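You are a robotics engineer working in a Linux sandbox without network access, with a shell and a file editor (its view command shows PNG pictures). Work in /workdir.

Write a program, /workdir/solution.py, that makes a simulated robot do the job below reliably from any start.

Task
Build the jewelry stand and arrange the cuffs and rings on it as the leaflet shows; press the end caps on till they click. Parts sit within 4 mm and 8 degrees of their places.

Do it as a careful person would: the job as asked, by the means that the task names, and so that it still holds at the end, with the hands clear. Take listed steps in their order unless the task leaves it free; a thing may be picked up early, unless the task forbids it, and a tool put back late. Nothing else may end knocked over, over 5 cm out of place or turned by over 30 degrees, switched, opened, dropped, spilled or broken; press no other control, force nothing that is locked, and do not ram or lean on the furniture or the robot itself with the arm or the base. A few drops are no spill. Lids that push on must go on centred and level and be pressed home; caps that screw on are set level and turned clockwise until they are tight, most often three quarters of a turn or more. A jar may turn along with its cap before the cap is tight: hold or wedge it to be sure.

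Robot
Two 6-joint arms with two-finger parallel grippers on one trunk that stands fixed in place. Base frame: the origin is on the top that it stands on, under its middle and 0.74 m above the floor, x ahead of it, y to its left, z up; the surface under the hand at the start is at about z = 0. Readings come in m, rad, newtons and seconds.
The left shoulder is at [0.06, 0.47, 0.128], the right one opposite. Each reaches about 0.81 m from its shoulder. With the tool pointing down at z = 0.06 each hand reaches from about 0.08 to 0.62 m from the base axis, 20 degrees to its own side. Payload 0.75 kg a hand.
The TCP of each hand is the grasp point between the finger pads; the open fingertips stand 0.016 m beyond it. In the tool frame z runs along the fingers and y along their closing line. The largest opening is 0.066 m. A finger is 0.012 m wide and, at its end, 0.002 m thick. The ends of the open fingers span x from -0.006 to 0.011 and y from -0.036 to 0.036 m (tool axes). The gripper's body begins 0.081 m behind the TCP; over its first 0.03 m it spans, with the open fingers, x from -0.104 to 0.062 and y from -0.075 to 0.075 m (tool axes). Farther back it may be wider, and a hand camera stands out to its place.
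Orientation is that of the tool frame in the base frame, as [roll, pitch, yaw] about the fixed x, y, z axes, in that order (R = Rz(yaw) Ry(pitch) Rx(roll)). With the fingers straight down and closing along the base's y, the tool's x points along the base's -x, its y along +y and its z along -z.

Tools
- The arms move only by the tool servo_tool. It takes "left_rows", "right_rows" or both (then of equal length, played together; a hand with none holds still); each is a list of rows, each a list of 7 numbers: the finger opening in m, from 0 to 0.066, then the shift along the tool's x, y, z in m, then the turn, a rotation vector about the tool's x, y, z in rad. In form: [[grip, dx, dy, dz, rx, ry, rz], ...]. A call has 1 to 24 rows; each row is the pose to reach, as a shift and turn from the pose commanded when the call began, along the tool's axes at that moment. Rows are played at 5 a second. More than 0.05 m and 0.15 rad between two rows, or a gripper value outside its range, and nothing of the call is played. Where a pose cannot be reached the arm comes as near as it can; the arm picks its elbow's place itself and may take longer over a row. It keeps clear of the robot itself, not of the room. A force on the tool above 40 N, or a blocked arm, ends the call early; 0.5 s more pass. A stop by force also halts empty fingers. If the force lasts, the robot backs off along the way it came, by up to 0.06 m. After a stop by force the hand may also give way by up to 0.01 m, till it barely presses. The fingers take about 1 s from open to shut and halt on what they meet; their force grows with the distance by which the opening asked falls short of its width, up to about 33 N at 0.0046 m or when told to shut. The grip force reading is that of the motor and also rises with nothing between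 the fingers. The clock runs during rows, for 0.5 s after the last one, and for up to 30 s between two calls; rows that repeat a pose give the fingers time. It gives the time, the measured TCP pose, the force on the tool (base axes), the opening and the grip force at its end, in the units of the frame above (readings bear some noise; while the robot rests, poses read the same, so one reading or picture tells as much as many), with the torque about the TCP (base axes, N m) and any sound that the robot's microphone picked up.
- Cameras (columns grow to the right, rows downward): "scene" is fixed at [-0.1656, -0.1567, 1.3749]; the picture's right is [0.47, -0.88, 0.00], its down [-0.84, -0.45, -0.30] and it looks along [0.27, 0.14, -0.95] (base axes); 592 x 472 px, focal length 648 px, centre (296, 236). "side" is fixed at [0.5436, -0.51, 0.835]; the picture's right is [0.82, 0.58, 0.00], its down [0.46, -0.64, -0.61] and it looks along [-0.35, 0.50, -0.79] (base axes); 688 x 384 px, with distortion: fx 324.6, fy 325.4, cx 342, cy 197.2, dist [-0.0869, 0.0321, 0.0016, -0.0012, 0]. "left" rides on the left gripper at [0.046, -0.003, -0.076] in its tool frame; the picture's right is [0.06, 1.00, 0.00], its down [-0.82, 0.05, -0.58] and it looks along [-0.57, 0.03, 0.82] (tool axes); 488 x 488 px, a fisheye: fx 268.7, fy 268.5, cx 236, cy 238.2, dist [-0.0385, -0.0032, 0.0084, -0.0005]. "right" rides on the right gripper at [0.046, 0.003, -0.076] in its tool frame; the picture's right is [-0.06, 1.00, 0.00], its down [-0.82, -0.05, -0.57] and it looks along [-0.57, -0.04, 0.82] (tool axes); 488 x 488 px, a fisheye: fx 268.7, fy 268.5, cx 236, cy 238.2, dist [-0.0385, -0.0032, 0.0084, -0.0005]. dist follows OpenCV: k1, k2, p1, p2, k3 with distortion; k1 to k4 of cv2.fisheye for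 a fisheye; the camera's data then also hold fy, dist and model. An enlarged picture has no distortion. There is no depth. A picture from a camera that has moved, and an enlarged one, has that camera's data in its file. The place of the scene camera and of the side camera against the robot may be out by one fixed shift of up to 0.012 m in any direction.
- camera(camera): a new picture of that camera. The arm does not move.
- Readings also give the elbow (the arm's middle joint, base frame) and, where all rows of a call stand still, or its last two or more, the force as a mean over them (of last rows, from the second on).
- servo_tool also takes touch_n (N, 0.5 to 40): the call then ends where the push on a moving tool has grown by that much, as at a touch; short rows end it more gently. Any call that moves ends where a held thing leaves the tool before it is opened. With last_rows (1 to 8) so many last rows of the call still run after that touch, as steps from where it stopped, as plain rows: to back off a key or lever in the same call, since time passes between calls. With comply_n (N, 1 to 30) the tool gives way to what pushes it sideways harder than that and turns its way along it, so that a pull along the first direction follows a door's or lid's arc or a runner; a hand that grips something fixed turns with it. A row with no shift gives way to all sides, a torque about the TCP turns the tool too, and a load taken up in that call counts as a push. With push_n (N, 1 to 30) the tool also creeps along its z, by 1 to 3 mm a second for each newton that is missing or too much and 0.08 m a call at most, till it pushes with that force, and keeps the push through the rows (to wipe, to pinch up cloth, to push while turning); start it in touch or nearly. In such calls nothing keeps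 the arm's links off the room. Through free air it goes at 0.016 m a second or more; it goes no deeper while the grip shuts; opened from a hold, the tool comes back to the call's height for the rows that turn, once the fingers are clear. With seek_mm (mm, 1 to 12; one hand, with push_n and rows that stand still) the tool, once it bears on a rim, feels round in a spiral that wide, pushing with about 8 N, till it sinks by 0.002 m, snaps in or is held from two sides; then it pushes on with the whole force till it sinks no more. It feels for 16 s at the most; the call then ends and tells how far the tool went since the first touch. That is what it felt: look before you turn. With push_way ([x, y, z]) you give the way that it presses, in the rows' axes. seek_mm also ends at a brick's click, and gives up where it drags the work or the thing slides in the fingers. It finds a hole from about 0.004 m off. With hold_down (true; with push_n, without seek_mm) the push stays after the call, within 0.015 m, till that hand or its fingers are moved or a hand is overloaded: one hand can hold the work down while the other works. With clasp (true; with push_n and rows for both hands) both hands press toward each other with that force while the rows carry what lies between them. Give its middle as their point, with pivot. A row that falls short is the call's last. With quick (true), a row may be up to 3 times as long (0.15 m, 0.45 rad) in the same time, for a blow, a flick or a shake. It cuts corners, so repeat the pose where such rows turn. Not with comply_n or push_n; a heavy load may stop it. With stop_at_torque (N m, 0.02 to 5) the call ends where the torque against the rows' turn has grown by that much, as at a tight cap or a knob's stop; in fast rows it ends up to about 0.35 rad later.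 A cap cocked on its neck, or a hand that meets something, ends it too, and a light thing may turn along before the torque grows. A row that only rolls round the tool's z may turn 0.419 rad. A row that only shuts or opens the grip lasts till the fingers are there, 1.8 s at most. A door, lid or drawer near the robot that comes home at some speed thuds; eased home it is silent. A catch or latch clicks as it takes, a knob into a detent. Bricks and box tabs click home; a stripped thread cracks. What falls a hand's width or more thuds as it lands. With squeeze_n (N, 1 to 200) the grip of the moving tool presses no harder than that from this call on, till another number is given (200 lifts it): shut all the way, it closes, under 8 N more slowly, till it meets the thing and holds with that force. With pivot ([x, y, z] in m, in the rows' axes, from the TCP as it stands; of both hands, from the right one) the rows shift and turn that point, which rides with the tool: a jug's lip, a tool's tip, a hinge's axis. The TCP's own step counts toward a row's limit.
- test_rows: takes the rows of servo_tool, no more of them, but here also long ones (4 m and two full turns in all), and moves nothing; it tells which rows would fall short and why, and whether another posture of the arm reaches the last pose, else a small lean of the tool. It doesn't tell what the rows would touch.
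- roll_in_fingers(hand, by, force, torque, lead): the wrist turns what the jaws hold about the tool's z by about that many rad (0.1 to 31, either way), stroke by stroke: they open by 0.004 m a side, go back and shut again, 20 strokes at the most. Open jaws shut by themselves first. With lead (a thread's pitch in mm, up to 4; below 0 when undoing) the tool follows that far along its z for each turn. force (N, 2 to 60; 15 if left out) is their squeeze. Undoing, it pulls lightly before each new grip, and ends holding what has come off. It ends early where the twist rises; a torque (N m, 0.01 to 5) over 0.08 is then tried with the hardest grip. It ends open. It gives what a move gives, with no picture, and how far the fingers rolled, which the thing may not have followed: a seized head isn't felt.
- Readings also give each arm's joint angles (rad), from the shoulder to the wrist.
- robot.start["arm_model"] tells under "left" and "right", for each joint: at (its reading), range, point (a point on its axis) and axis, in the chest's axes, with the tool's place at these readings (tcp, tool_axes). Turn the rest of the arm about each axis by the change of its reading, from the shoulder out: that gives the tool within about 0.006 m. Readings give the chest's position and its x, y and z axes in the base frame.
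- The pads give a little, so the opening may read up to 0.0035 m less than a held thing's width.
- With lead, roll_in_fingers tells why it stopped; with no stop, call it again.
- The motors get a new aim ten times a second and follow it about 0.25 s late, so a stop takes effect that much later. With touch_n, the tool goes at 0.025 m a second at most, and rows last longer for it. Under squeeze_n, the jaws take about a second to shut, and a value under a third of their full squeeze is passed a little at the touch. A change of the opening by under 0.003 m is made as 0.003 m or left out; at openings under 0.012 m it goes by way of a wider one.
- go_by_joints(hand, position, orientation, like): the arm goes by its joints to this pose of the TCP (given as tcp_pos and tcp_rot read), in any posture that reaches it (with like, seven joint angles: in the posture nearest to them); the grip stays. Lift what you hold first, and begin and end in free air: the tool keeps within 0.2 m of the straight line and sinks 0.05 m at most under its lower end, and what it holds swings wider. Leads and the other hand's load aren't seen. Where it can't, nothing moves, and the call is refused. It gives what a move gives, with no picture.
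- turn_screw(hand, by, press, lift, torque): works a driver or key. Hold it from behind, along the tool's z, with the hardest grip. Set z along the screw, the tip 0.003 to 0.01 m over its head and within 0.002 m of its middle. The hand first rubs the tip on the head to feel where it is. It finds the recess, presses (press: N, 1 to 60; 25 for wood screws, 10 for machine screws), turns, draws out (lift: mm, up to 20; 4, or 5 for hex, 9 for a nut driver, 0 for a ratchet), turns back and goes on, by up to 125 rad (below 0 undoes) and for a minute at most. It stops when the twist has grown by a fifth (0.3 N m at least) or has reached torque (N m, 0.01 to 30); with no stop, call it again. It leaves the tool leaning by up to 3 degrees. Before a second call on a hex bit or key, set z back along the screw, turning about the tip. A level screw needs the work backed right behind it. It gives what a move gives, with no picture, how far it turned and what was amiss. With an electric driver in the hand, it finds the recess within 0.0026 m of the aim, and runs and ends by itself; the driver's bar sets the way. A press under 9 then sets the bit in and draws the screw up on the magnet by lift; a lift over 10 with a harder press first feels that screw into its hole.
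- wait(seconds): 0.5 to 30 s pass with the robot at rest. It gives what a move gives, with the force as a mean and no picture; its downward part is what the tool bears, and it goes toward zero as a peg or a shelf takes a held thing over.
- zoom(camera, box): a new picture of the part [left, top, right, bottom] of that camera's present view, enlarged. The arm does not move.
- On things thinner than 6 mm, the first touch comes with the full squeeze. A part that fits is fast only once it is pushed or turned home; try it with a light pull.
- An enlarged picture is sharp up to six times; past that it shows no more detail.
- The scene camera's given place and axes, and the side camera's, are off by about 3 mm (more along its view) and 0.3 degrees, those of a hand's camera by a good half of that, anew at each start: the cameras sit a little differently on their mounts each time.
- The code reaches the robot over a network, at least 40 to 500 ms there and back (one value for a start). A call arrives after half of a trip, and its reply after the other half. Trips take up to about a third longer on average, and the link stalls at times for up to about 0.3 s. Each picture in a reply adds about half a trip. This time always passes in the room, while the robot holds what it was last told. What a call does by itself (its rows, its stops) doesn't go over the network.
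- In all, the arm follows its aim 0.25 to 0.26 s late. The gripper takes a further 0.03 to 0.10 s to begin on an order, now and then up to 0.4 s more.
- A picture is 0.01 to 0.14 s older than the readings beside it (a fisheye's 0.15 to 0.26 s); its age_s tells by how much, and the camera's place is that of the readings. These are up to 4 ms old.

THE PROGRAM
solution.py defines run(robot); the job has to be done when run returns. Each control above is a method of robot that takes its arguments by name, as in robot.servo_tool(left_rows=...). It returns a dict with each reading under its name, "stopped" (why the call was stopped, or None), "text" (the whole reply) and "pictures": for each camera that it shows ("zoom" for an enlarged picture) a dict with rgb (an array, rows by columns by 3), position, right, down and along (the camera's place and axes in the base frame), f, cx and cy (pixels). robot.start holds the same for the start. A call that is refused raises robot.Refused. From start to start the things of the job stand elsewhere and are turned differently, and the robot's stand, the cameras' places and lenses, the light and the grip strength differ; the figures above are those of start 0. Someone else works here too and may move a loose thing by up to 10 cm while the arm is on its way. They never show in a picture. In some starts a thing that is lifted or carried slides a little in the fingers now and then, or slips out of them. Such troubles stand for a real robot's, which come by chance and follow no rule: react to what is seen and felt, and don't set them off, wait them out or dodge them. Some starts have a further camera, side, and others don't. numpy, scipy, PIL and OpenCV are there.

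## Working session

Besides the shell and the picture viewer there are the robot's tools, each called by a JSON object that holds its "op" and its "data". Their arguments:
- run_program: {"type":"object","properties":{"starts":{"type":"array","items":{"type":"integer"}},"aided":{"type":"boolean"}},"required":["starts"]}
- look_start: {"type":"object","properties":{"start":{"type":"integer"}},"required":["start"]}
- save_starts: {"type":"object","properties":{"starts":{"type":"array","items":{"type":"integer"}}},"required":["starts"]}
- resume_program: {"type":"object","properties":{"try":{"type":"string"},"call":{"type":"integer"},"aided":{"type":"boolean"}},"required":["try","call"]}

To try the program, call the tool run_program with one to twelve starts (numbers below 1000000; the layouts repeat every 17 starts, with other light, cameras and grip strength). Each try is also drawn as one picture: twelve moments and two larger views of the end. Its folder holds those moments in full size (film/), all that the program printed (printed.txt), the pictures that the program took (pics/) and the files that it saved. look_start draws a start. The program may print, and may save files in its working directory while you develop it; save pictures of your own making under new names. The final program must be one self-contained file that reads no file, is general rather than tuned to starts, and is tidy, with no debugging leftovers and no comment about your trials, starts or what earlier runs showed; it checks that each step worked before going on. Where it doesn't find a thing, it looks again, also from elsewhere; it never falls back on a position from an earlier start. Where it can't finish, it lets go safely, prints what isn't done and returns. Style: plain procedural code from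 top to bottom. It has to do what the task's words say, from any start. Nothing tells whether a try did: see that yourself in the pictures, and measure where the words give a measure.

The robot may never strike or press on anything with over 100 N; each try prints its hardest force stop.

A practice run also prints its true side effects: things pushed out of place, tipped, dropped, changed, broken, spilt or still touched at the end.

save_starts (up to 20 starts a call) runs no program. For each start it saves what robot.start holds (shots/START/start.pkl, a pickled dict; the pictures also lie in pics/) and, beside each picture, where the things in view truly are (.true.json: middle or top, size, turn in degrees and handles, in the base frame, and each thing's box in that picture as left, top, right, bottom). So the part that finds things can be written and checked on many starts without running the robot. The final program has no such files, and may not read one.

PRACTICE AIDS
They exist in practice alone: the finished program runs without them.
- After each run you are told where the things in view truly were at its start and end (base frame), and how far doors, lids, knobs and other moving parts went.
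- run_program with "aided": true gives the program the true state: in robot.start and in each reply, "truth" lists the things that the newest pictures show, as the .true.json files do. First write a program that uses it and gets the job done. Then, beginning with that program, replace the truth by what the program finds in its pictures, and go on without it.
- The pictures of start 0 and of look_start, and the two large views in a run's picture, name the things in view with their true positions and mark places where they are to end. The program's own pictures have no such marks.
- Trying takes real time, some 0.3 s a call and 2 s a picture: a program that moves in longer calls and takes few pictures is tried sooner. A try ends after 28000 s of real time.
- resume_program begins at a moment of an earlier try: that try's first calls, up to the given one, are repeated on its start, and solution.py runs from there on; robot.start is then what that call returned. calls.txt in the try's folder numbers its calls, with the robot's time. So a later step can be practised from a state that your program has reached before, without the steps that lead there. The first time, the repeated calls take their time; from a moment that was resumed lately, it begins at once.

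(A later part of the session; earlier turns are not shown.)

```bash
cd /workdir && ls && wc -l src/* && cat build.sh && cat src/g_job.py
```

```text
__pycache__
ba.pkl
ba.py
build.sh
cal0.py
cal1.py
cm.py
col.py
dev.py
e3.py
ed.py
ev.py
f1.py
f2.py
fg.py
found.pkl
g1.py
g2.py
geo0.py
hop.py
i1.py
i2.py
i3.py
i4.py
i5.py
kin0.py
lag.py
lf.py
lg.sh
lk.py
mc.py
mont.py
ob.py
ob2.py
pics
pv.py
r1.py
r2.py
r3.py
rect.py
res.sh
runs
sh.pkl
sh.py
shots
solution.py
src
src_015
src_022
st.py
start0
tb.sh
tp.py
tq.py
tr.py
ts.py
v
   201 src/a_geometry.py
   148 src/b_world.py
   372 src/c_vision.py
   205 src/d_arm.py
    46 src/e1.py
    26 src/e2.py
   214 src/e_plan.py
   215 src/f_look.py
   512 src/g_job.py
    33 src/k.py
    33 src/x1.py
    21 src/x2.py
   202 src/z_debug.py
  2228 total
#!/bin/bash
# build.sh [extra pieces...]
cd /workdir/src; cat a_geometry.py b_world.py c_vision.py d_arm.py e_plan.py f_look.py g_job.py $(for p in "$@"; do echo $p.py; done) > ../solution.py; cd ..; python3 -m py_compile solution.py && wc -l solution.py


# ---------------------------------------------------------------------------------------- the job

# How far a held part may be from where it is expected: squared up by the pads, after a slide, or askew.
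IN_HAND = spread((0.7, 0.05, 0.7), (0.05, 1, 0.05)), spread((6, 0.05, 6), (0.05, 12, 0.05)), spread((3, 1, 3), 6)
# By how much of its measured shift a part follows each of those that it goes onto (in x and y).
HEED = dict(bar=np.array([0.5, 0.5]), cap=np.array([0.6, 0.6]), cuff=np.array([0.5, 0.2]), ring=np.zeros(2))
# A cuff is let go this far above the bar: a push on the bar would roll it, and the other cuffs with it.
CUFF_DROP = 3.5 * MM
# The left hand's views of the finished stand: the point in sight (mm), the heading and the dip of the
# line of sight (degrees), and how far ahead of the hand and aside the point is. The right hand's mirror them.
INSPECTION = [((STAND_X, 18, 72), -80, 58, 0.12, 0.05), ((STAND_X, 18, 72), -45, 25, 0.07, 0.1),
              ((STAND_X, -18, 72), -35, 22, 0.07, 0.1), ((-40, 50, 40), -50, 60, 0.16, 0.05)]
TRIES = 9


def measure(view, part, slack, blockers):
    """The best fit of a part near its noted pose; a fit that strays from it has to be clearly better."""
    T = part["pose"]
    results = [refit(view, part, T, slack, blockers)]
    if np.ptp(ground_height(apply(T, part["shape"]["points"] * 1.2))) > 0 and not part["seat"]:
        results += fits_lying(view, part, T, blockers)
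    doubts = [0] + [0.03] * (len(results) - 1)
    if results[0]["weakest"] < 0.56:
        askew = refit(view, part, T, LOOSE, blockers)
        aside = moved(T, step_to(T, askew["pose"]) * [0, 0, 0, 0, 0, 1])
        aside[:3, 3] = onto_level(view, project(view, askew["pose"][:3, 3]), T[2, 3])
        results += [refit(view, part, aside, slack, blockers), askew]
        doubts += [0.06, 0.17]
    scores = np.subtract([result["support"] for result in results], doubts)
    best = results[scores.argmax()]
    return dict(best, found=scores.max() > 0.33 and best["weakest"] > 0.17)


def is_reversed(view, part, blockers, margin):
    """Whether a view shows the part with its ends the other way round."""
    gains = [refit(view, part, T, LYING, blockers)["gain"] * odds(part, T)
             for T in (part["pose"], part["pose"] @ pose(R=OVER))]
    return gains[1] > margin * gains[0] > 0


def shows_ends(part, ray=Z):
    """Whether a view from above, or along some other ray, tells the part's one end from the other."""
    return "telling" in part and norm(unit(ray) @ part["pose"][:3, part["telling"]]) > 0.75


def sight(arm, part):
    """Measures a part that lies under the hand; forgets it if it isn't there."""
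    view, blockers = look(arm, part), blockers_of(arm["cell"]["parts"], part)
    result = measure(view, part, LEVEL, blockers)
    if not result["found"]:
        rule_out(part)
        raise Setback(f"the {part['name']} isn't where it was")
    part["pose"] = result["pose"]
    if shows_ends(part) and shows_ends(part, (part["pose"] - view["T"])[:3, 3]) and is_reversed(view, part, blockers, 1.12):
        part.update(pose=part["pose"] @ pose(R=OVER), seat=None)
        raise Setback(f"the {part['name']} lies the other way round")
    return view


def tell_ends(cell, part):
    """Looks from the side at a part whose ends look the same from above."""
    centre, axis = part["pose"][:3, 3], part["pose"][:3, part["telling"][0]]
    options = [(abs(unit((true_tool(arm, q) @ arm["mount"])[:3, 3] - centre) @ axis) - 0.1 * strain(q), arm, q)
               for arm in cell["arms"] for q in vantages(arm, centre, 0.13)]
    if options:
        _, arm, q = max(options, key=lambda option: option[0])
        make_way(arm)
        arm["grip"] = WIDE_OPEN
        travel(arm, q)
        if is_reversed(sight(arm, part), part, blockers_of(cell["parts"], part), 1):
            part["pose"] = part["pose"] @ pose(R=OVER)


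def follow(view, part, blockers):
    """Renews the pose of a part that stands level in its seat, if the view shows it well."""
    seated = nearest_alike(part, part["seat"]["pose"], part["pose"])
    guess = moved(seated, step_to(seated, part["pose"]) * [0.5, 0.5, 0, 0, part["kind"] == "cuff", 0.5])
    result = refit(view, part, guess, LEVEL, blockers)
    if result["weakest"] > 0.4 and result["length"] > 2 * part["shape"]["radius"]:
        part["pose"] = result["pose"]


def take(move):
    """Comes down on a part and grips it."""
    arm, part = move["arm"], move["part"]
    grasp = inv(part["pose"]) @ move["take"]
    height = clearing_height(part, part["pose"], move["take"])
    make_way(arm)
    arm["grip"] = min(move["width"] + MARGIN, WIDE_OPEN)
    travel(arm, joints_for(arm, raised(move["take"], height + HOVER)))
    for tolerance in (1.2 * MM, 0.8 * MM):
        sight(arm, part)
        align(arm, raised(part["pose"] @ grasp, height), TIPS, tolerance, 2 * MM)
    glide(arm, raised(part["pose"] @ grasp, 3 * MM))
    align(arm, part["pose"] @ grasp, TIPS, 0.9 * MM, 0.6 * MM)
    offset = step_to(np.eye(4), inv(true_tool(arm)) @ part["pose"] @ grasp)
    part["in hand"] = moved(np.eye(4), offset * [1, 0, 1, 0, 1, 0]) @ inv(grasp)
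    set_grip(arm, 0)
    forget(part)
    if not -5 * MM < arm["opening"] - move["width"] < 3 * MM:
        raise Setback(f"the fingers missed the {part['name']}")
    arm["held"] = part


def sight_in_hand(arm, view, target):
    """Measures how the part sits in the fingers, and checks that it can go into its seat like that."""
    part, turn = arm["held"], np.kron(np.eye(2), view["tool"][:3, :3])
    results = [fit(view, part["shape"], view["tool"] @ part["in hand"],
                   turn @ carried(slack, part["in hand"][:3, 3] - TIPS) @ turn.T, blockers_of(arm["cell"]["parts"]))
               for slack in IN_HAND]
    best = np.argmax([result["support"] for result in results] - np.array([0, 0.05, 0.15]))
    if results[best]["support"] > 0.4:
        part["in hand"] = inv(view["tool"]) @ results[best]["pose"]
    elif target["seat"]:
        raise Setback(f"the {part['name']} isn't seen in the hand")
    if best and target["seat"] and not np.isfinite(move_as_held(arm, [target])["cost"]):
        raise Setback(f"the {part['name']} has slid too far in the fingers")


def aim(arm, target, near, view):
    """Measures what the held part goes onto; gives the tool's pose that puts the one on the other."""
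    part, parts, goal = arm["held"], arm["cell"]["parts"], target["pose"].copy()
    for seat in target["parents"]:
        parent = seat["part"]
        follow(view, parent, [*blockers_of(parts, parent), (part["shape"], view["tool"] @ part["in hand"])])
        shift = nearest_alike(parent, parent["pose"], seat["pose"]) @ inv(seat["pose"])
        point = np.r_[seat["pose"][:2, 3], goal[2, 3]]
        goal[:2, 3] += HEED[part["kind"]] * (apply(shift, point) - point)[:2]
        if part["kind"] == "cap":
            goal[:3, :3] = rot(2, np.arctan2(shift[1, 0], shift[0, 0])) @ goal[:3, :3]
    return nearest_alike(part, goal, near @ part["in hand"]) @ inv(part["in hand"])


def lower(arm, T, entry, floor=-3 * MM):
    """Lowers the tool in small steps till it is held up, or is at a height of floor; gives its height over T."""
    wanted = height = true_tool(arm)[2, 3] - T[2, 3]
    while wanted > floor:
        step = 2.5 * MM if wanted > entry - 5 * MM else np.clip(wanted - floor - 4 * MM, 2.5 * MM, 12 * MM)
        wanted, before = wanted - step, height
        glide(arm, raised(T, wanted), learn=wanted > entry + MM or floor > 0)
        height = true_tool(arm)[2, 3] - T[2, 3]
        if height > wanted + 3.5 * MM and before - height < 0.5 * step:
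            break
    return height


def centre_on(arm, target, T, height):
    """Lifts the held part just off what it rests on, and brings it right over its place."""
    glide(arm, raised(T, height), learn=False)
    T = aim(arm, target, T, look(arm))
    align(arm, raised(T, height), arm["held"]["in hand"][:3, 3], 0.7 * MM, 1.2 * MM)


def set_in(arm, target, T):
    """Lowers the held part into its place; where it lands on a rim, lifts it and tries a little aside."""
    part, entry = arm["held"], target["entry"]
    hangs = part["kind"] == "cuff" and target["seat"]
    foot = np.r_[target["pose"][:2, 3], apply(target["pose"], part["shape"]["points"])[:, 2].min()]
    inward = unit((arm["shoulder"] - T)[:3, 3] * [1, 1, 0]) * 0.4 * MM * (entry < 20 * MM)
    for attempt in range(14):
        if attempt % 3 == 0:
            view = look(arm)
            sight_in_hand(arm, view, target)
            T = aim(arm, target, T, view)
            align(arm, raised(T, entry + 5 * MM), apply(inv(T), foot), 1.2 * MM, 1.5 * MM)
            T = aim(arm, target, T, look(arm))
        aside = pose(inward + rot(2, 2.4 * attempt) @ Y * 0.7 * MM * np.sqrt(max(attempt - 1, 0)))
        align(arm, raised(aside @ T, entry + 3.5 * MM), apply(inv(T), foot), 0.6 * MM, 1.5 * MM)
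        height = lower(arm, aside @ T, entry, 5.5 * MM if hangs else -3 * MM)
        slack = 10 * MM if hangs else max(0.45 * entry * (entry < 20 * MM), 4 * MM)
        if height < slack or arm["clicked"] or attempt and not entry:
            break
        glide(arm, raised(T, entry + 6 * MM + HOVER * (attempt % 3 == 2)), learn=False)
    else:
        raise Setback(f"the {part['name']} doesn't go in")
    if part["kind"] in ("bar", "cuff", "ring") and target["seat"]:
        centre_on(arm, target, T, CUFF_DROP if hangs else height + 2 * MM)


def let_go(arm):
    """Opens the fingers a little and lifts them clear of the part."""
    part, tool = arm["held"], true_tool(arm)
    part.update({"pose": tool @ part["in hand"], "ruled out": []})
    arm["held"] = None
    set_grip(arm, arm["opening"] + MARGIN + MM)
    glide(arm, raised(tool, clearing_height(part, part["pose"], tool) + HOVER / 2), learn=False)


def sits_in(part, seat, across, turn=7 * DEG):
    """Whether a part is at the height of a seat, and is no farther aside and no more turned than this."""
    miss = step_to(nearest_alike(part, part["pose"], seat["pose"]), seat["pose"])
    return (norm(miss[:2]) < across and abs(miss[2]) < 4.5 * MM
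            and norm(miss[3:]) < max(turn, 3 * MM / part["shape"]["radius"]))


def leave(arm, target):
    """Lets go of the held part at its target and checks how it sits."""
    part = arm["held"]
    if target["seat"]:
        part["seat"], target["part"] = target, part
        target["clicked"] = arm["clicked"] and part["kind"] == "cap"
    let_go(arm)
    if target["seat"] and target["clicked"]:
        return
    part["pose"][2, 3] = target["pose"][2, 3]
    view = sight(arm, part)
    if not sits_in(part, target, 6 * MM):
        part["seat"] = None
    for other in arm["cell"]["parts"]:
        if other["seat"] and other is not part:
            follow(view, other, blockers_of(arm["cell"]["parts"], other))


def put(move):
    """Carries the held part to its target, sets it in and leaves it there."""
    arm, target = move["arm"], move["target"]
    travel(arm, joints_for(arm, raised(move["put"], target["entry"] + 4 * MM + HOVER)))
    arm["clicked"] = False
    try:
        set_in(arm, target, move["put"])
    except Setback:
        if not arm["clicked"]:
            raise
    leave(arm, target)


def carry(move):
    """Takes a part, lifts it and puts it at its target."""
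    arm, part = move["arm"], move["part"]
    height = clearing_height(part, part["pose"], move["take"]) + HOVER
    take(move)
    glide(arm, raised(true_tool(arm), height), learn=False)
    put(move)


def straighten(cell, part, seat):
    """Takes a cuff that hangs on the bar, and shifts and rolls it toward its place without lifting it off."""
    roll = step_to(nearest_alike(part, seat["pose"], part["pose"]), part["pose"])[4]
    back = np.clip(roll, -12 * DEG, 12 * DEG)
    moves = [best_move(arm, part, grasp_costs(arm, part, rolled(part["pose"], -roll), 0),
                       dict(pose=rolled(seat["pose"], -back), entry=0)) for arm in cell["arms"]]
    move = min(moves, key=lambda move: move["cost"])
    if not np.isfinite(move["cost"]):
        raise Setback(f"no way to straighten the {part['name']}")
    take(move)
    centre_on(move["arm"], dict(seat, pose=rolled(seat["pose"], roll - back)), true_tool(move["arm"]), CUFF_DROP)
    leave(move["arm"], seat)


def push_till_click(arm):
    """Pushes straight down with the fingertips, harder and harder, and then eases off."""
    start, correction = arm["q"], np.zeros(6)
    axes, points, tool = chain(start + arm["errors"][6:12])
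    give = dot(axes, np.cross(apply(tool, TIP_CORNER) - points, -Z)) / STIFFNESS
    arm["clicked"] = False
    for push in np.arange(4, 44, 2.5):
        play(arm, [at_rest(arm, start) + give * push + correction] * 2)
        correction = correction + 0.7 * (start - arm["q"]) * [1, 0.3, 0.3, 1, 1, 1]
        if arm["clicked"] or arm["force"] > 32:
            break
    play(arm, np.linspace(arm["command"], at_rest(arm, arm["q"]) + 3 * give, 5)[1:])


def press_home(cell, seat):
    """Presses a cap home with the shut fingertips on its middle, and leaves its upright standing straight."""
    cap, top, tilts, options = seat["part"], Z * 7 * MM, np.arange(10, 50, 5) * DEG, []
    for arm in cell["arms"]:
        R = rot(2, np.arctan2(*(cap["pose"] - arm["shoulder"])[1::-1, 3])) @ rot(1, -tilts) @ DOWN
        T = pose(apply(cap["pose"], top) - R @ TIP_CORNER, R)
        costs = strain(joints_for(arm, raised(T, HOVER))) + (tilts / (30 * DEG)) ** 2
        options.append((costs.min(), arm, T[costs.argmin()]))
    _, arm, T = min(options, key=lambda option: option[0])
    make_way(arm)
    arm["grip"] = 0.0
    travel(arm, joints_for(arm, raised(T, HOVER)))
    for height, tolerance in ((8 * MM, 1.2 * MM), (4 * MM, 0.7 * MM)):
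        follow(look(arm, cap), cap, blockers_of(cell["parts"], cap))
        T[:3, 3] += apply(cap["pose"], top) - apply(T, TIP_CORNER)
        align(arm, raised(T, height), TIP_CORNER, tolerance, 1.5 * MM)
    lower(arm, T, 0)
    if not seat["clicked"]:
        try:
            push_till_click(arm)
        finally:
            seat["clicked"] = arm["clicked"]
    T[:2, 3] += seat["pose"][:2, 3] - apply(cap["pose"], top)[:2]
    T[2, 3] = true_tool(arm)[2, 3] - 2.5 * MM
    goal = T.copy()
    for _ in range(5):
        glide(arm, goal, learn=False)
        miss = (apply(T, TIP_CORNER) - apply(true_tool(arm), TIP_CORNER))[:2]
        if norm(miss) < 0.8 * MM:
            break
        goal[:2, 3] += 0.6 * miss
    cap["pose"][:2, 3] = seat["pose"][:2, 3] - miss
    glide(arm, raised(T, 5 * MM), learn=False)
    arm["grip"] = 40 * MM
    glide(arm, raised(T, HOVER), learn=False)
    result = measure(look(arm, cap), cap, SEATED, blockers_of(cell["parts"], cap))
    if result["found"]:
        cap["pose"] = result["pose"]
    if not seat["clicked"] and not (result["found"] and sits_in(cap, seat, 6 * MM)):
        cap["seat"] = None


def is_filled(seat):
    return seat["part"] is not None and seat["part"]["seat"] is seat


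def is_done(seat):
    """Cuffs and caps have room to stray, and are measured; the other parts are held by their seats."""
    if not is_filled(seat):
        return False
    kind = seat["part"]["kind"]
    return kind not in ("cap", "cuff") or sits_in(seat["part"], seat, 3.3 * MM) and (kind == "cuff" or seat["clicked"])


def loose_parts(cell, name):
    return [part for part in cell["parts"] if part["name"] == name and part["pose"] is not None and not part["seat"]]


def find(cell, name):
    """The loose parts of a name; looks for them, from more and more places, if none is known."""
    if not cell["surveyed"] or not loose_parts(cell, name):
        survey(cell)
    if not loose_parts(cell, name):
        hunt(cell, lambda: loose_parts(cell, name))
    if not loose_parts(cell, name):
        for part in cell["parts"]:
            part["ruled out"] = part["ruled out"][1:]
        raise Setback(f"no {name} is in sight")
    return loose_parts(cell, name)


def work_on(cell, seat):
    """Makes one move toward getting a step of the leaflet done."""
    if is_filled(seat) and seat["part"]["kind"] == "cap":
        return press_home(cell, seat)
    parts = [seat["part"]] if is_filled(seat) else find(cell, seat["name"])
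    for part in parts:
        if not part["seat"] and sits_in(part, seat, 3 * MM):
            part["seat"], seat["part"] = seat, part
            return
        if part["kind"] == "cuff" and sits_in(part, seat, 18 * MM, 45 * DEG):
            return straighten(cell, part, seat)
        if "telling" in part and not shows_ends(part):
            tell_ends(cell, part)
    move = plan(cell, parts, seat)
    if not move:
        for part in loose_parts(cell, seat["name"]):
            rule_out(part)
        raise Setback(f"no way to take the {seat['name']}")
    carry(move)


def inspection_views(cell):
    """Views of the stand from both sides, and close-ups of the cuffs."""
    views, close_ups = [], []
    for arm in cell["arms"]:
        make_way(arm)
        mirror = [1, np.sign(SHOULDERS[arm["hand"]][1, 3]), 1]
        for point, heading, dip, ahead, aside in INSPECTION:
            ray = rot(2, heading * DEG) @ rot(1, dip * DEG) @ X
            view = look_along(arm, np.multiply(point, mirror) * MM, ray * mirror, ahead, aside)
            if view and view["located"]:
                views.append(view)
                if point[0] == STAND_X:
                    close_ups.append(close_up(arm, view, np.multiply(point, mirror) * MM))
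        park(arm)
    return views, close_ups


def measure_roll(cell, part, close_ups):
    """Finds how far a cuff has rolled round the bar."""
    blockers, evidence = blockers_of(cell["parts"], part), -0.06 * np.abs(ROLLS) / DEG
    level = pose(part["pose"][:3, 3], nearest_alike(part, part["seat"]["pose"], part["pose"])[:3, :3])
    for view in close_ups:
        result = refit(view, part, level, LEVEL, blockers)
        if result["support"] > 0.4 and result["length"] > 2 * part["shape"]["radius"]:
            evidence += roll_evidence(view, result["pose"], blockers)
    roll = step_to(level, part["pose"])[4]
    part["pose"] = rolled(part["pose"], ROLLS[evidence.argmax()] - roll)


def inspect(cell):
    """Looks at the stand and renews the poses of its parts; forgets those that are gone."""
    parts, (views, close_ups) = cell["parts"], inspection_views(cell)
    for seat in [seat for seat in cell["seats"][::-1] if is_filled(seat)]:
        part = seat["part"]
        results = [measure(view, part, SEATED, blockers_of(parts, part)) for view in views]
        found = [result for result in results if result["found"]]
        fixed = seat["clicked"] or any(is_filled(other) and other["part"]["pose"][2, 3] > part["pose"][2, 3]
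                                       and (any(parent is seat for parent in other["parents"])
                                            or norm((other["pose"] - seat["pose"])[:2, 3]) < MM)
                                       for other in cell["seats"])
        if found:
            part["pose"] = max(found, key=lambda result: result["gain"])["pose"]
            if not fixed and not sits_in(part, seat, 6 * MM, 45 * DEG if part["kind"] == "cuff" else 7 * DEG):
                part["seat"] = None
        elif not fixed and any(result["length"] > 2 * part["shape"]["radius"] for result in results):
            forget(part)
        if part["kind"] == "cuff" and part["seat"]:
            measure_roll(cell, part, close_ups)


def recover(arm):
    """Gets a hand clear of the work, and sets down what it holds on a free spot."""
    note(arm, arm["robot"].wait(seconds=1.5))
    if arm["held"] and arm["opening"] < 5 * MM:
        arm["held"]["fallen"], arm["held"] = True, None
    if not arm["held"]:
        set_grip(arm, max(arm["grip"], arm["opening"] + MARGIN, 20 * MM))
    path = np.array([lifted(arm["q"], height) for height in true_tool(arm)[2, 3] + np.arange(1, 8) * 8 * MM])
    path = path[gaps(arm, path, true_tool(arm, path), arm["opening"], WALLS).min(1) > 0]
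    if len(path) and true_tool(arm)[2, 3] < 0.18:
        drive(arm, path, learn=False)
    if arm["held"]:
        move = move_as_held(arm, resting_places(arm["cell"], arm["held"]))
        if not np.isfinite(move["cost"]):
            raise Setback(f"no place to put the {arm['held']['name']} down")
        put(move)


def let_down(arm):
    """The last resort for a held part: lowers it, over a free spot if it can, till it is held up, and lets go."""
    part = arm["held"]
    for spot in free_spots(arm["cell"], part):
        q = joints_for(arm, pose(spot + 0.12 * Z, rot(2, np.arctan2(*(spot - arm["shoulder"][:3, 3])[1::-1])) @ DOWN))
        if np.isfinite(strain(q)) and succeeds(arm["cell"], travel, arm, q):
            break
    tool = true_tool(arm)
    lower(arm, raised(tool, -apply(tool @ part["in hand"], part["shape"]["points"])[:, 2].min()), 0)
    let_go(arm)
    forget(part)


def succeeds(cell, action, *arguments):
    try:
        action(*arguments)
    except (Setback, cell["robot"].Refused) as setback:
        print("Setback:", setback)
        cell["surveyed"] = False
        return False
    return True


def attempt(cell, action, *arguments):
    """Does a piece of work and tells whether it went through; if not, gets the hands empty and clear."""
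    if succeeds(cell, action, *arguments):
        return True
    for arm in cell["arms"]:
        if not any(succeeds(cell, recover, arm) for _ in range(3)) and arm["held"]:
            succeeds(cell, let_down, arm)
    return False


def set_up(robot):
    """The record of the cell: arms, parts and seats."""
    cell = dict(robot=robot, arms=[], parts=[], seats=[], surveyed=False)
    for hand in SHOULDERS:
        arm = {"robot": robot, "cell": cell, "hand": hand, "grip": WIDE_OPEN, "held": None, "sag": np.zeros(6),
               "band": np.ones(6), "errors": np.zeros(24), "doubt": ERRORS, "last look": np.zeros(6), "adrift": True}
        note(arm, robot.start)
        arm["command"] = arm["q"]
        cell["arms"].append(arm)
    place_robot(cell, at(-350, 0, 0))
    for name, T, entry, parents in STEPS:
        cell["seats"].append(dict(name=name, pose=T, entry=entry * MM, seat=True, part=None, clicked=False, tries=0,
                                  parents=[cell["seats"][k] for k in parents]))
    grasps = {name: grasps_of(kind) for name, kind in KINDS.items()}
    for name in PARTS:
        colour, kind = name.split()
        pockets = KINDS[kind].get("pockets", []) + [seat["pose"] for seat in cell["seats"] if seat["name"] == name]
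        cell["parts"].append({**KINDS[kind], "name": name, "kind": kind, "colour": colour, "grasps": grasps[kind],
                              "pockets": pockets, "pose": None, "seat": None, "ruled out": [], "fallen": False})
    return cell


def get_bearings(cell):
    """Finds the plate and the parts, and learns where the hands truly are."""
    for arm in cell["arms"]:
        go_by_joints(arm, at_rest(arm, parking(arm)))
    locate_plate(cell)
    survey(cell)
    for arm in cell["arms"]:
        calibrate(arm)
    hunt(cell, lambda: all(part["pose"] is not None for part in cell["parts"]))


def build(cell):
    """Goes through the leaflet's steps in their order, then inspects the stand and mends what is amiss."""
    for _ in range(4):
        for seat in cell["seats"]:
            while not is_done(seat) and seat["tries"] < TRIES:
                seat["tries"] += 1
                attempt(cell, work_on, cell, seat)
            if not is_filled(seat):
                return
        if attempt(cell, inspect, cell) and all(is_done(seat) for seat in cell["seats"]):
            return


def run(robot):
    cell = set_up(robot)
    if any(attempt(cell, get_bearings, cell) for _ in range(3)):
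        build(cell)
    for arm in cell["arms"]:
        attempt(cell, park, arm)
    undone = [seat["name"] for seat in cell["seats"] if not is_done(seat)]
    print("Not done: " + ", ".join(undone) if undone else "Done: both caps clicked, and all parts are in their places.")
```

```bash
cd /workdir && cat src/a_geometry.py src/b_world.py
```

```text
"""Builds the jewelry stand of the leaflet and arranges the cuffs and rings on it.

Poses are 4 x 4 matrices in the plate's frame: the origin lies on the table under the middle of the
base plate, x points to the leaflet, y to the left and z up. Lengths are in metres.
"""
import cv2
import numpy as np
from numpy.linalg import inv, norm
from scipy.spatial.distance import cdist
from scipy.spatial.transform import Rotation

MM = 0.001
DEG = np.pi / 180
X, Y, Z = np.eye(3)
DOWN = np.diag([-1.0, 1.0, -1.0])
RANDOM = np.random.default_rng(0)


# ------------------------------------------------------------------------------------------ poses

def rot(axis, angle):
    """Turn about the x, y or z axis (0, 1, 2); takes arrays of angles too."""
    angle = np.asarray(angle, float)
    R = np.zeros(angle.shape + (3, 3))
    i, j = (axis + 1) % 3, (axis + 2) % 3
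    R[..., axis, axis] = 1
    R[..., i, i] = R[..., j, j] = np.cos(angle)
    R[..., j, i] = np.sin(angle)
    R[..., i, j] = -np.sin(angle)
    return R


def pose(place=(0, 0, 0), R=np.eye(3)):
    place, R = np.asarray(place, float), np.asarray(R, float)
    T = np.zeros(np.broadcast_shapes(place.shape[:-1], R.shape[:-2]) + (4, 4))
    T[..., :3, :3], T[..., :3, 3], T[..., 3, 3] = R, place, 1
    return T


def at(x, y, z, yaw=0):
    """Pose from millimetres and degrees."""
    return pose(np.array([x, y, z]) * MM, rot(2, yaw * DEG))


def apply(T, points):
    return points @ np.swapaxes(T[..., :3, :3], -1, -2) + (T[..., None, :3, 3] if T.ndim > 2 else T[:3, 3])


def moved(T, step):
    """T shifted by step[:3] and turned about its own origin by the rotation vector step[3:]."""
    step = np.asarray(step, float)
    return pose(T[..., :3, 3] + step[..., :3], Rotation.from_rotvec(step[..., 3:]).as_matrix() @ T[..., :3, :3])


def step_to(T, goal):
    """The step that moved() needs to get from T to goal."""
    return np.r_[goal[:3, 3] - T[:3, 3], Rotation.from_matrix(goal[:3, :3] @ T[:3, :3].T).as_rotvec()]


def raised(T, height):
    return pose(np.multiply.outer(height, Z)) @ T


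def rolled(T, angle):
    """T turned about the y direction, along which the bar lies."""
    return moved(T, np.r_[0, 0, 0, angle * Y])


def unit(v):
    return v / (norm(v, axis=-1, keepdims=True) + 1e-15)


def dot(a, b):
    return (a * b).sum(-1)


def spread(shift, turn):
    """Covariance of a pose from standard deviations in millimetres and degrees (one or three each)."""
    return np.diag(np.r_[np.ones(3) * shift * MM, np.ones(3) * turn * DEG] ** 2)


def carried(covariance, offset):
    """The covariance of a rigid body's pose, taken at a point that lies at an offset."""
    lever = np.eye(6)
    lever[:3, 3:] = np.cross(offset, np.eye(3))
    return lever @ covariance @ lever.T


# ----------------------------------------------------------------------------------------- shapes

def loft(rings, closed=False, pitch=2.5):
    """Solid through a series of vertex rings (mm), with points along its edges and on its faces."""
    V = np.array(list(rings) + ([rings[0]] if closed else []), float) * MM
    quads = np.stack([V[:-1], np.roll(V[:-1], -1, 1), np.roll(V[1:], -1, 1), V[1:]], 2).reshape(-1, 4, 3)
    if not closed:
        quads = np.concatenate([quads, V[:1, ::-1], V[-1:]])
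    area = np.cross(quads[:, 2] - quads[:, 0], quads[:, 3] - quads[:, 1])
    quads, area = quads[norm(area, axis=1) > 1e-10], area[norm(area, axis=1) > 1e-10]
    if dot(area, quads[:, 0]).sum() < 0:
        quads, area = quads[:, ::-1], -area
    normals = unit(area)
    owners = {}
    for face, corners in enumerate(np.rint(quads * 1e7).astype(int).tolist()):
        for k in range(4):
            owners[tuple(corners[k - 1]), tuple(corners[k])] = face, k
    edges = []
    for (a, b), (face, k) in owners.items():
        if a < b and (b, a) in owners and normals[face] @ normals[owners[b, a][0]] < 0.9999:
            start, run = quads[face, k - 1], quads[face, k] - quads[face, k - 1]
            count = max(1, round(norm(run) / (pitch * MM)))
            edges += [(start + run * (i + 0.5) / count, run / count, normals[face], normals[owners[b, a][0]])
                      for i in range(count)]
    points, along, left, right = np.swapaxes(edges, 0, 1)
    sides = np.cross(normals[:, None], np.roll(quads, -1, 1) - quads)
    planes = np.concatenate([normals[:, None], sides], 1)
    faces = RANDOM.choice(len(quads), 160, p=norm(area, axis=1) / norm(area, axis=1).sum())
    skin = (RANDOM.dirichlet(np.ones(4), 160)[..., None] * quads[faces]).sum(1)
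    return dict(points=points, along=along, left=left, right=right, sharp=dot(left, right) < 0.85,
                planes=planes, offsets=dot(planes, quads[:, [0, 0, 1, 2, 3]]),
                skin=skin, skin_normals=normals[faces], radius=norm(V, axis=2).max())


def lathe(profile, axis=2, start=0, end=360, steps=36):
    """Solid of revolution from (radius, height) pairs in mm."""
    order = [0, 1, 2] if axis == 2 else [2, 0, 1]
    angles = np.linspace(start, end, steps + 1) * DEG
    rings = [[np.array([r * np.cos(a), r * np.sin(a), h])[order] for r, h in profile] for a in angles]
    return loft(rings[:-1], True) if end - start == 360 else loft(rings)


def stack(levels):
    """Solid from rectangles (half length x, half length y, height) in mm."""
    return loft([[(x, y, z), (-x, y, z), (-x, -y, z), (x, -y, z)] for x, y, z in levels])


def fork(levels):
    """U-shaped solid from (half thickness, outer y, outer z, inner y, inner z) down one prong, in mm."""
    return loft([[(t, s * y, z), (-t, s * y, z), (-t, s * v, w), (t, s * v, w)]
                 for s, prong in ((1, levels), (-1, levels[::-1])) for t, y, z, v, w in prong])


def hidden(shape, T, points, eye):
    """Which points the shape at pose T hides from the eye."""
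    rays, origin = (points - eye) @ T[:3, :3], (eye - T[:3, 3]) @ T[:3, :3]
    near = np.flatnonzero(origin @ origin - (unit(rays) @ origin) ** 2 < shape["radius"] ** 2)
    result = np.zeros(len(points), bool)
    if not len(near):
        return result
    heights = shape["planes"] @ origin - shape["offsets"]
    facing = heights[:, 0] > 0
    rates = shape["planes"][facing] @ rays[near].T
    reach = heights[facing, :1] / np.maximum(-rates[:, 0], 1e-12)
    inside = (heights[facing, 1:, None] + reach[:, None] * rates[:, 1:] >= 0).all(1)
    result[near] = (inside & (reach < 1 - 0.5 * MM / norm(rays[near], axis=1))).any(0)
    return result


def unhidden(points, eye, blockers):
    seen = np.ones(len(points), bool)
    for shape, T in blockers:
        seen &= ~hidden(shape, T, points, eye)
    return seen


def outline(shape, T, eye, blockers=()):
    """The bits of edge that the eye sees: middles, spans and, on the silhouette, the way outward."""
    pick, outward = np.arange(len(shape["points"])), 0 * shape["points"]
    if "planes" in shape:
        rays = (eye - T[:3, 3]) @ T[:3, :3] - shape["points"]
        left, right = dot(rays, shape["left"]) > 0, dot(rays, shape["right"]) > 0
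        pick, outward = pick[(left != right) | left & shape["sharp"]], shape["left"] + shape["right"]
        outward[left == right] = 0
        blockers = [(shape, T), *blockers]
    pick = pick[unhidden(apply(T, shape["points"][pick]), eye, blockers)]
    return apply(T, shape["points"][pick]), shape["along"][pick] @ T[:3, :3].T, outward[pick] @ T[:3, :3].T


def lines(paths, pitch):
    """Edges that lie on no modelled solid, from paths of corners in mm."""
    edges = []
    for path in paths:
        for a, b in zip(np.array(path[:-1], float), np.array(path[1:], float)):
            count = max(1, round(norm(b - a) / pitch))
            edges += [(a + (b - a) * (i + 0.5) / count, (b - a) / count) for i in range(count)]
    points, along = np.swapaxes(edges, 0, 1) * MM
    return dict(points=points, along=along)


def lattice(xs, ys, zs):
    """Points in mm on a grid; each axis is given as (first, last, count)."""
    return np.stack(np.meshgrid(*(np.linspace(*span) for span in (xs, ys, zs))), -1).reshape(-1, 3) * MM


def rectangle(x, y, length, width, z):
    return [(x + i * length / 2, y + j * width / 2, z) for i, j in ((1, 1), (-1, 1), (-1, -1), (1, -1), (1, 1))]


def circle(x, y, diameter, z, steps):
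    return [(x + diameter / 2 * np.cos(a), y + diameter / 2 * np.sin(a), z)
            for a in np.linspace(0, 2 * np.pi, steps + 1)]



# -------------------------------------------------------------------------------------- the world

def solid(x, y, z, size, R=np.eye(3)):
    """An obstacle in mm: a box of three half sizes, or a cylinder of radius and half length."""
    return pose(np.array([x, y, z]) * MM, R), np.array(size) * MM


def ground_block(x, y, length, width, top):
    return solid(x, y, top / 2, (length / 2, width / 2, top / 2))


PLATE_TOP, SOCKET_FLOOR, POCKET_FLOOR, STAND_X = 29, 16, 14, 35
BLOCKS = [(0, 0, 150, 230, PLATE_TOP), (75, 227.5, 60, 125, 27), (75, -207.5, 40, 100, 27)]
GROUND = [ground_block(72.5, 0, 521, 776, 9)] + [ground_block(*block) for block in BLOCKS]
GROUND += [ground_block(x, y, 8, 12, 13) for x in (-30.5, 1.2) for y in (185.2, 305.3)]
LEAFLET = pose(np.array([129, 0, 9]) * MM, rot(1, 29 * DEG)) @ at(10, 0, 170)
SOCKETS, CONE_HOLES, RECESS = [(STAND_X, -86), (STAND_X, 86)], [(-42, -25), (-42, -80)], (-36, 60)
UPRIGHT_STORE, CONE_STORE = [(75, 190), (75, 265)], [(75, -180), (75, -235)]
FIXTURE = lines(
    [rectangle(*block) for block in BLOCKS] + [rectangle(72.5, 0, 509, 764, 9)]
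    + [rectangle(x, y, 37.6, 17.6, PLATE_TOP) for x, y in SOCKETS]
    + [rectangle(x, y, 37.6, 17.6, 27) for x, y in UPRIGHT_STORE]
    + [circle(x, y, 16.2, PLATE_TOP, 16) for x, y in CONE_HOLES] + [circle(*RECESS, 52.6, PLATE_TOP, 36)], 5)
SCREENS = [(stack([(length / 2 - 1, width / 2 - 1, 9), (length / 2 - 1, width / 2 - 1, top - 0.2)]), at(x, y, 0))
           for x, y, length, width, top in BLOCKS] + [(stack([(12, 215, -170), (12, 215, 175)]), LEAFLET)]

WALLS = [solid(465, 0, 300, (100, 900, 600)), solid(0, 742, 300, (900, 100, 600))]

ON_SIDE, ON_FACE, OVER = rot(0, np.pi / 2), rot(1, np.pi / 2), rot(0, np.pi)
HALF_TURN = np.array([np.eye(3), rot(2, np.pi)])
ROUND = rot(2, np.arange(24) * 15 * DEG)
CUFF_RADII, CUFF_WIDTH, CUFF_ARC = (28, 25.5), 15.6, 133

# Each kind of part: its shape, its hull as obstacles, the turns that leave it the same, the ways it can
# lie (the usual one first, each with the range and step of its heading in degrees), the pockets that it
# may stand in, the axes along which a view tells its ends apart, and its holds (closing axis, width,
# height on the part, how far the tips may reach past).
KINDS = dict(
    upright=dict(shape=fork([(7.9, 17.9, 54.9, 7.2, 54.9), (7.9, 17.9, 52.7, 5, 52.7),
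                             (7.9, 17.9, -53.7, 5, 22.9), (7.9, 16.7, -54.9, 5, 22.9)]),
                 hull=[solid(0, 0, 0, (8, 18, 55))], same=HALF_TURN,
                 lies=[(np.eye(3), 180, 10), (ON_FACE, 360, 6), (ON_SIDE, 360, 6), (OVER, 180, 10)],
                 pockets=[at(x, y, POCKET_FLOOR + 55, 90) for x, y in UPRIGHT_STORE], telling=[0, 2],
                 holds=[("y", 36, 30, (8, 2)), ("y", 36, 10, (8, 2)), ("x", 16, 10, (8, 2))]),
    bar=dict(shape=lathe([(0, -92.7), (3.9, -92.7), (3.9, -76), (16, -76), (16, 76), (3.9, 76), (3.9, 92.7),
                          (0, 92.7)], axis=0),
             hull=[solid(0, 0, 0, (16, 76), ON_FACE), solid(0, 0, 0, (4, 93), ON_FACE)],
             same=np.array([R @ S for R in rot(0, np.arange(24) * 15 * DEG) for S in HALF_TURN]),
             lies=[(np.eye(3), 180, 4)], holds=[("y", 32, 0, (11, 6))]),
    cap=dict(shape=stack([(0, 0, 7), (10.7, 20.7, 7), (10.7, 20.7, -7), (8.4, 18.4, -7), (8.4, 18.4, 2), (0, 0, 2)]),
             hull=[solid(0, 0, 0, (11, 21, 7))], same=HALF_TURN,
             lies=[(np.eye(3), 180, 10), (OVER, 180, 10), (ON_FACE, 360, 12), (ON_SIDE, 360, 15)],
             telling=[2], holds=[("x", 22, 0, (4.5, 3, 1)), ("y", 42, 0, (4.5, 3, 1))]),
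    cuff=dict(shape=lathe([(CUFF_RADII[k], side * CUFF_WIDTH / 2) for k, side in ((0, -1), (0, 1), (1, 1), (1, -1))],
                          axis=0, start=90 - CUFF_ARC, end=90 + CUFF_ARC, steps=38),
              hull=[solid(0, 0, 0, (28, 8), ON_FACE)], same=HALF_TURN,
              lies=[(np.eye(3), 180, 7.5), (ON_FACE, 360, 15), (OVER, 180, 7.5)], holds=[("y", 56, 0, (8, 3))]),
    cone=dict(shape=lathe([(0, -33), (6.5, -33), (7.5, -32), (7.5, 11), (1.9, 33), (0, 33)], steps=24),
              hull=[solid(0, 0, 0, (7.5, 33))], same=ROUND, lies=[(ON_FACE, 360, 10), (np.eye(3), 1, 1)],
              pockets=[at(x, y, POCKET_FLOOR + 33) for x, y in CONE_STORE], telling=[0, 1, 2],
              holds=[("y", 15, 0, (8, 2))]),
    ring=dict(shape=lathe([(10.9, -4.5), (10.9, 4.5), (9.1, 4.5), (9.1, -4.5)]),
              hull=[solid(0, 0, 0, (11, 4.5))], same=np.r_[ROUND, ROUND @ OVER],
              lies=[(np.eye(3), 1, 1), (ON_FACE, 180, 15)], holds=[("y", 22, 0, (2.7, 1.2, -0.3))]),
    dish=dict(shape=lathe([(0, -13), (25, -13), (25, 12.3), (22, 12.3), (22, -9.5), (0, -9.5)]),
              hull=[solid(0, 0, 0, (25, 13))], same=ROUND,
              lies=[(np.eye(3), 1, 1), (OVER, 1, 1), (ON_FACE, 360, 15)], telling=[2],
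              holds=[("y", 50, 4, (5, 2, 0))]))

# Each colour: a path in the plane of (red against green, yellow against blue), its width, and the
# range of its brightness against that of the mat.
COLOURS = dict(
    walnut=([(0.21, 0.14), (0.27, 0.25), (0.48, 0.66)], 0.07, (0.0, 1.6)),
    velvet=([(0.28, 0.0), (0.8, 0.0)], 0.08, (0.3, 1.6)),
    gold=([(0.0, 0.3), (0.14, 0.62), (0.24, 0.8), (0.4, 1.35)], 0.08, (0.0, 9)),
    teal=([(-0.35, -0.17), (-1.4, -0.7)], 0.12, (0.0, 9)),
    green=([(-0.3, -0.1), (-0.29, 0.15), (-0.85, 0.2)], 0.12, (0.0, 9)),
    red=([(0.5, 0.15), (0.9, 0.45), (1.4, 0.65)], 0.13, (0.0, 9)),
    pink=([(0.14, 0.02), (0.6, 0.13)], 0.06, (0.8, 9)),
    black=([(-0.02, -0.12), (0.13, 0.16)], 0.06, (0.0, 0.65)),
    silver=([(-0.04, -0.1), (0.15, 0.22)], 0.06, (0.85, 9)))

# The parts, the most striking ones first.
PARTS = ["velvet bar", "pink dish", "teal cuff", "green ring", "red ring", "walnut upright", "walnut upright",
         "walnut cone", "walnut cone", "gold cuff", "gold cap", "gold cap", "gold ring", "black cuff",
         "silver cuff", "silver ring"]

# The leaflet's steps in their order: the part, its place, how far above that (mm) it first meets
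# something, and the earlier steps whose parts it goes onto.
STEPS = ([("walnut upright", at(x, y, SOCKET_FLOOR + 55, 90), 13, []) for x, y in SOCKETS]
         + [("velvet bar", at(STAND_X, 0, 98, 90), 44, [0, 1])]
         + [("gold cap", at(x, y, 124, 90), 9, [k]) for k, (x, y) in enumerate(SOCKETS)]
         + [(colour + " cuff", at(STAND_X, y, 88.5, 90), 45, [2])
            for colour, y in (("gold", 54), ("silver", 18), ("black", -18), ("teal", -54))]
         + [("walnut cone", at(x, y, SOCKET_FLOOR + 33), 13, []) for x, y in CONE_HOLES]
         + [(colour + " ring", at(*CONE_HOLES[k], PLATE_TOP + z), 57.5 - z, [9 + k])
            for colour, k, z in (("gold", 0, 4.5), ("silver", 1, 4.5), ("red", 0, 13.5), ("green", 1, 13.5))]
         + [("pink dish", at(*RECESS, SOCKET_FLOOR + 13), 13, [])])


def distance(obstacle, points):
    """Signed distance of points from an obstacle."""
    T, size = obstacle
    d = np.abs((points - T[:3, 3]) @ T[:3, :3])
    if len(size) == 2:
        d = np.stack([np.hypot(d[..., 0], d[..., 1]), d[..., 2]], -1)
    d = d - size
    return norm(np.maximum(d, 0), axis=-1) + np.minimum(d.max(-1), 0)


def hull(part, T=None):
    return [((part["pose"] if T is None else T) @ place, size) for place, size in part["hull"]]


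def blockers_of(parts, but=None):
    return SCREENS + [(part["shape"], part["pose"]) for part in parts if part is not but and part["pose"] is not None]


def ground_height(points, inset=MM):
    height = np.zeros(points.shape[:-1])
    for T, size in GROUND:
        height[(np.abs(points[..., :2] - T[:2, 3]) < size[:2] - inset).all(-1)] = 2 * size[2]
    return height


def set_down(shape, T, height):
    """T shifted up or down so that the lowest point of the shape is at this height."""
    return raised(T, height - apply(T, shape["points"])[:, 2].min())


def settled(shape, T, inset):
    """T tilted and lowered as the shape would come to rest on the steps of the ground."""
    points = shape["points"][::1 + len(shape["points"]) // 800]
    tilts = np.array([(0, 0, 0, a, b, 0) for a in (0, -1, 1, -2, 2) for b in (0, -1, 1, -2, 2)], float)
    for size in (8, 8, 4, 2, 1, 0.5):
        trials = moved(T, tilts * size * DEG)
        places = apply(trials, points)
        lifts = (ground_height(places, inset) - places[..., 2]).max(1)
        T = raised(trials[lifts.argmin()], lifts.min())
    return T


def nearest_alike(part, T, wanted):
    """Of the poses in which the part looks as it does at T, the one that is turned least from wanted."""
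    turns = T[:3, :3] @ part["same"]
    return pose(T[:3, 3], turns[dot(turns, wanted[:3, :3]).sum(1).argmax()])
```

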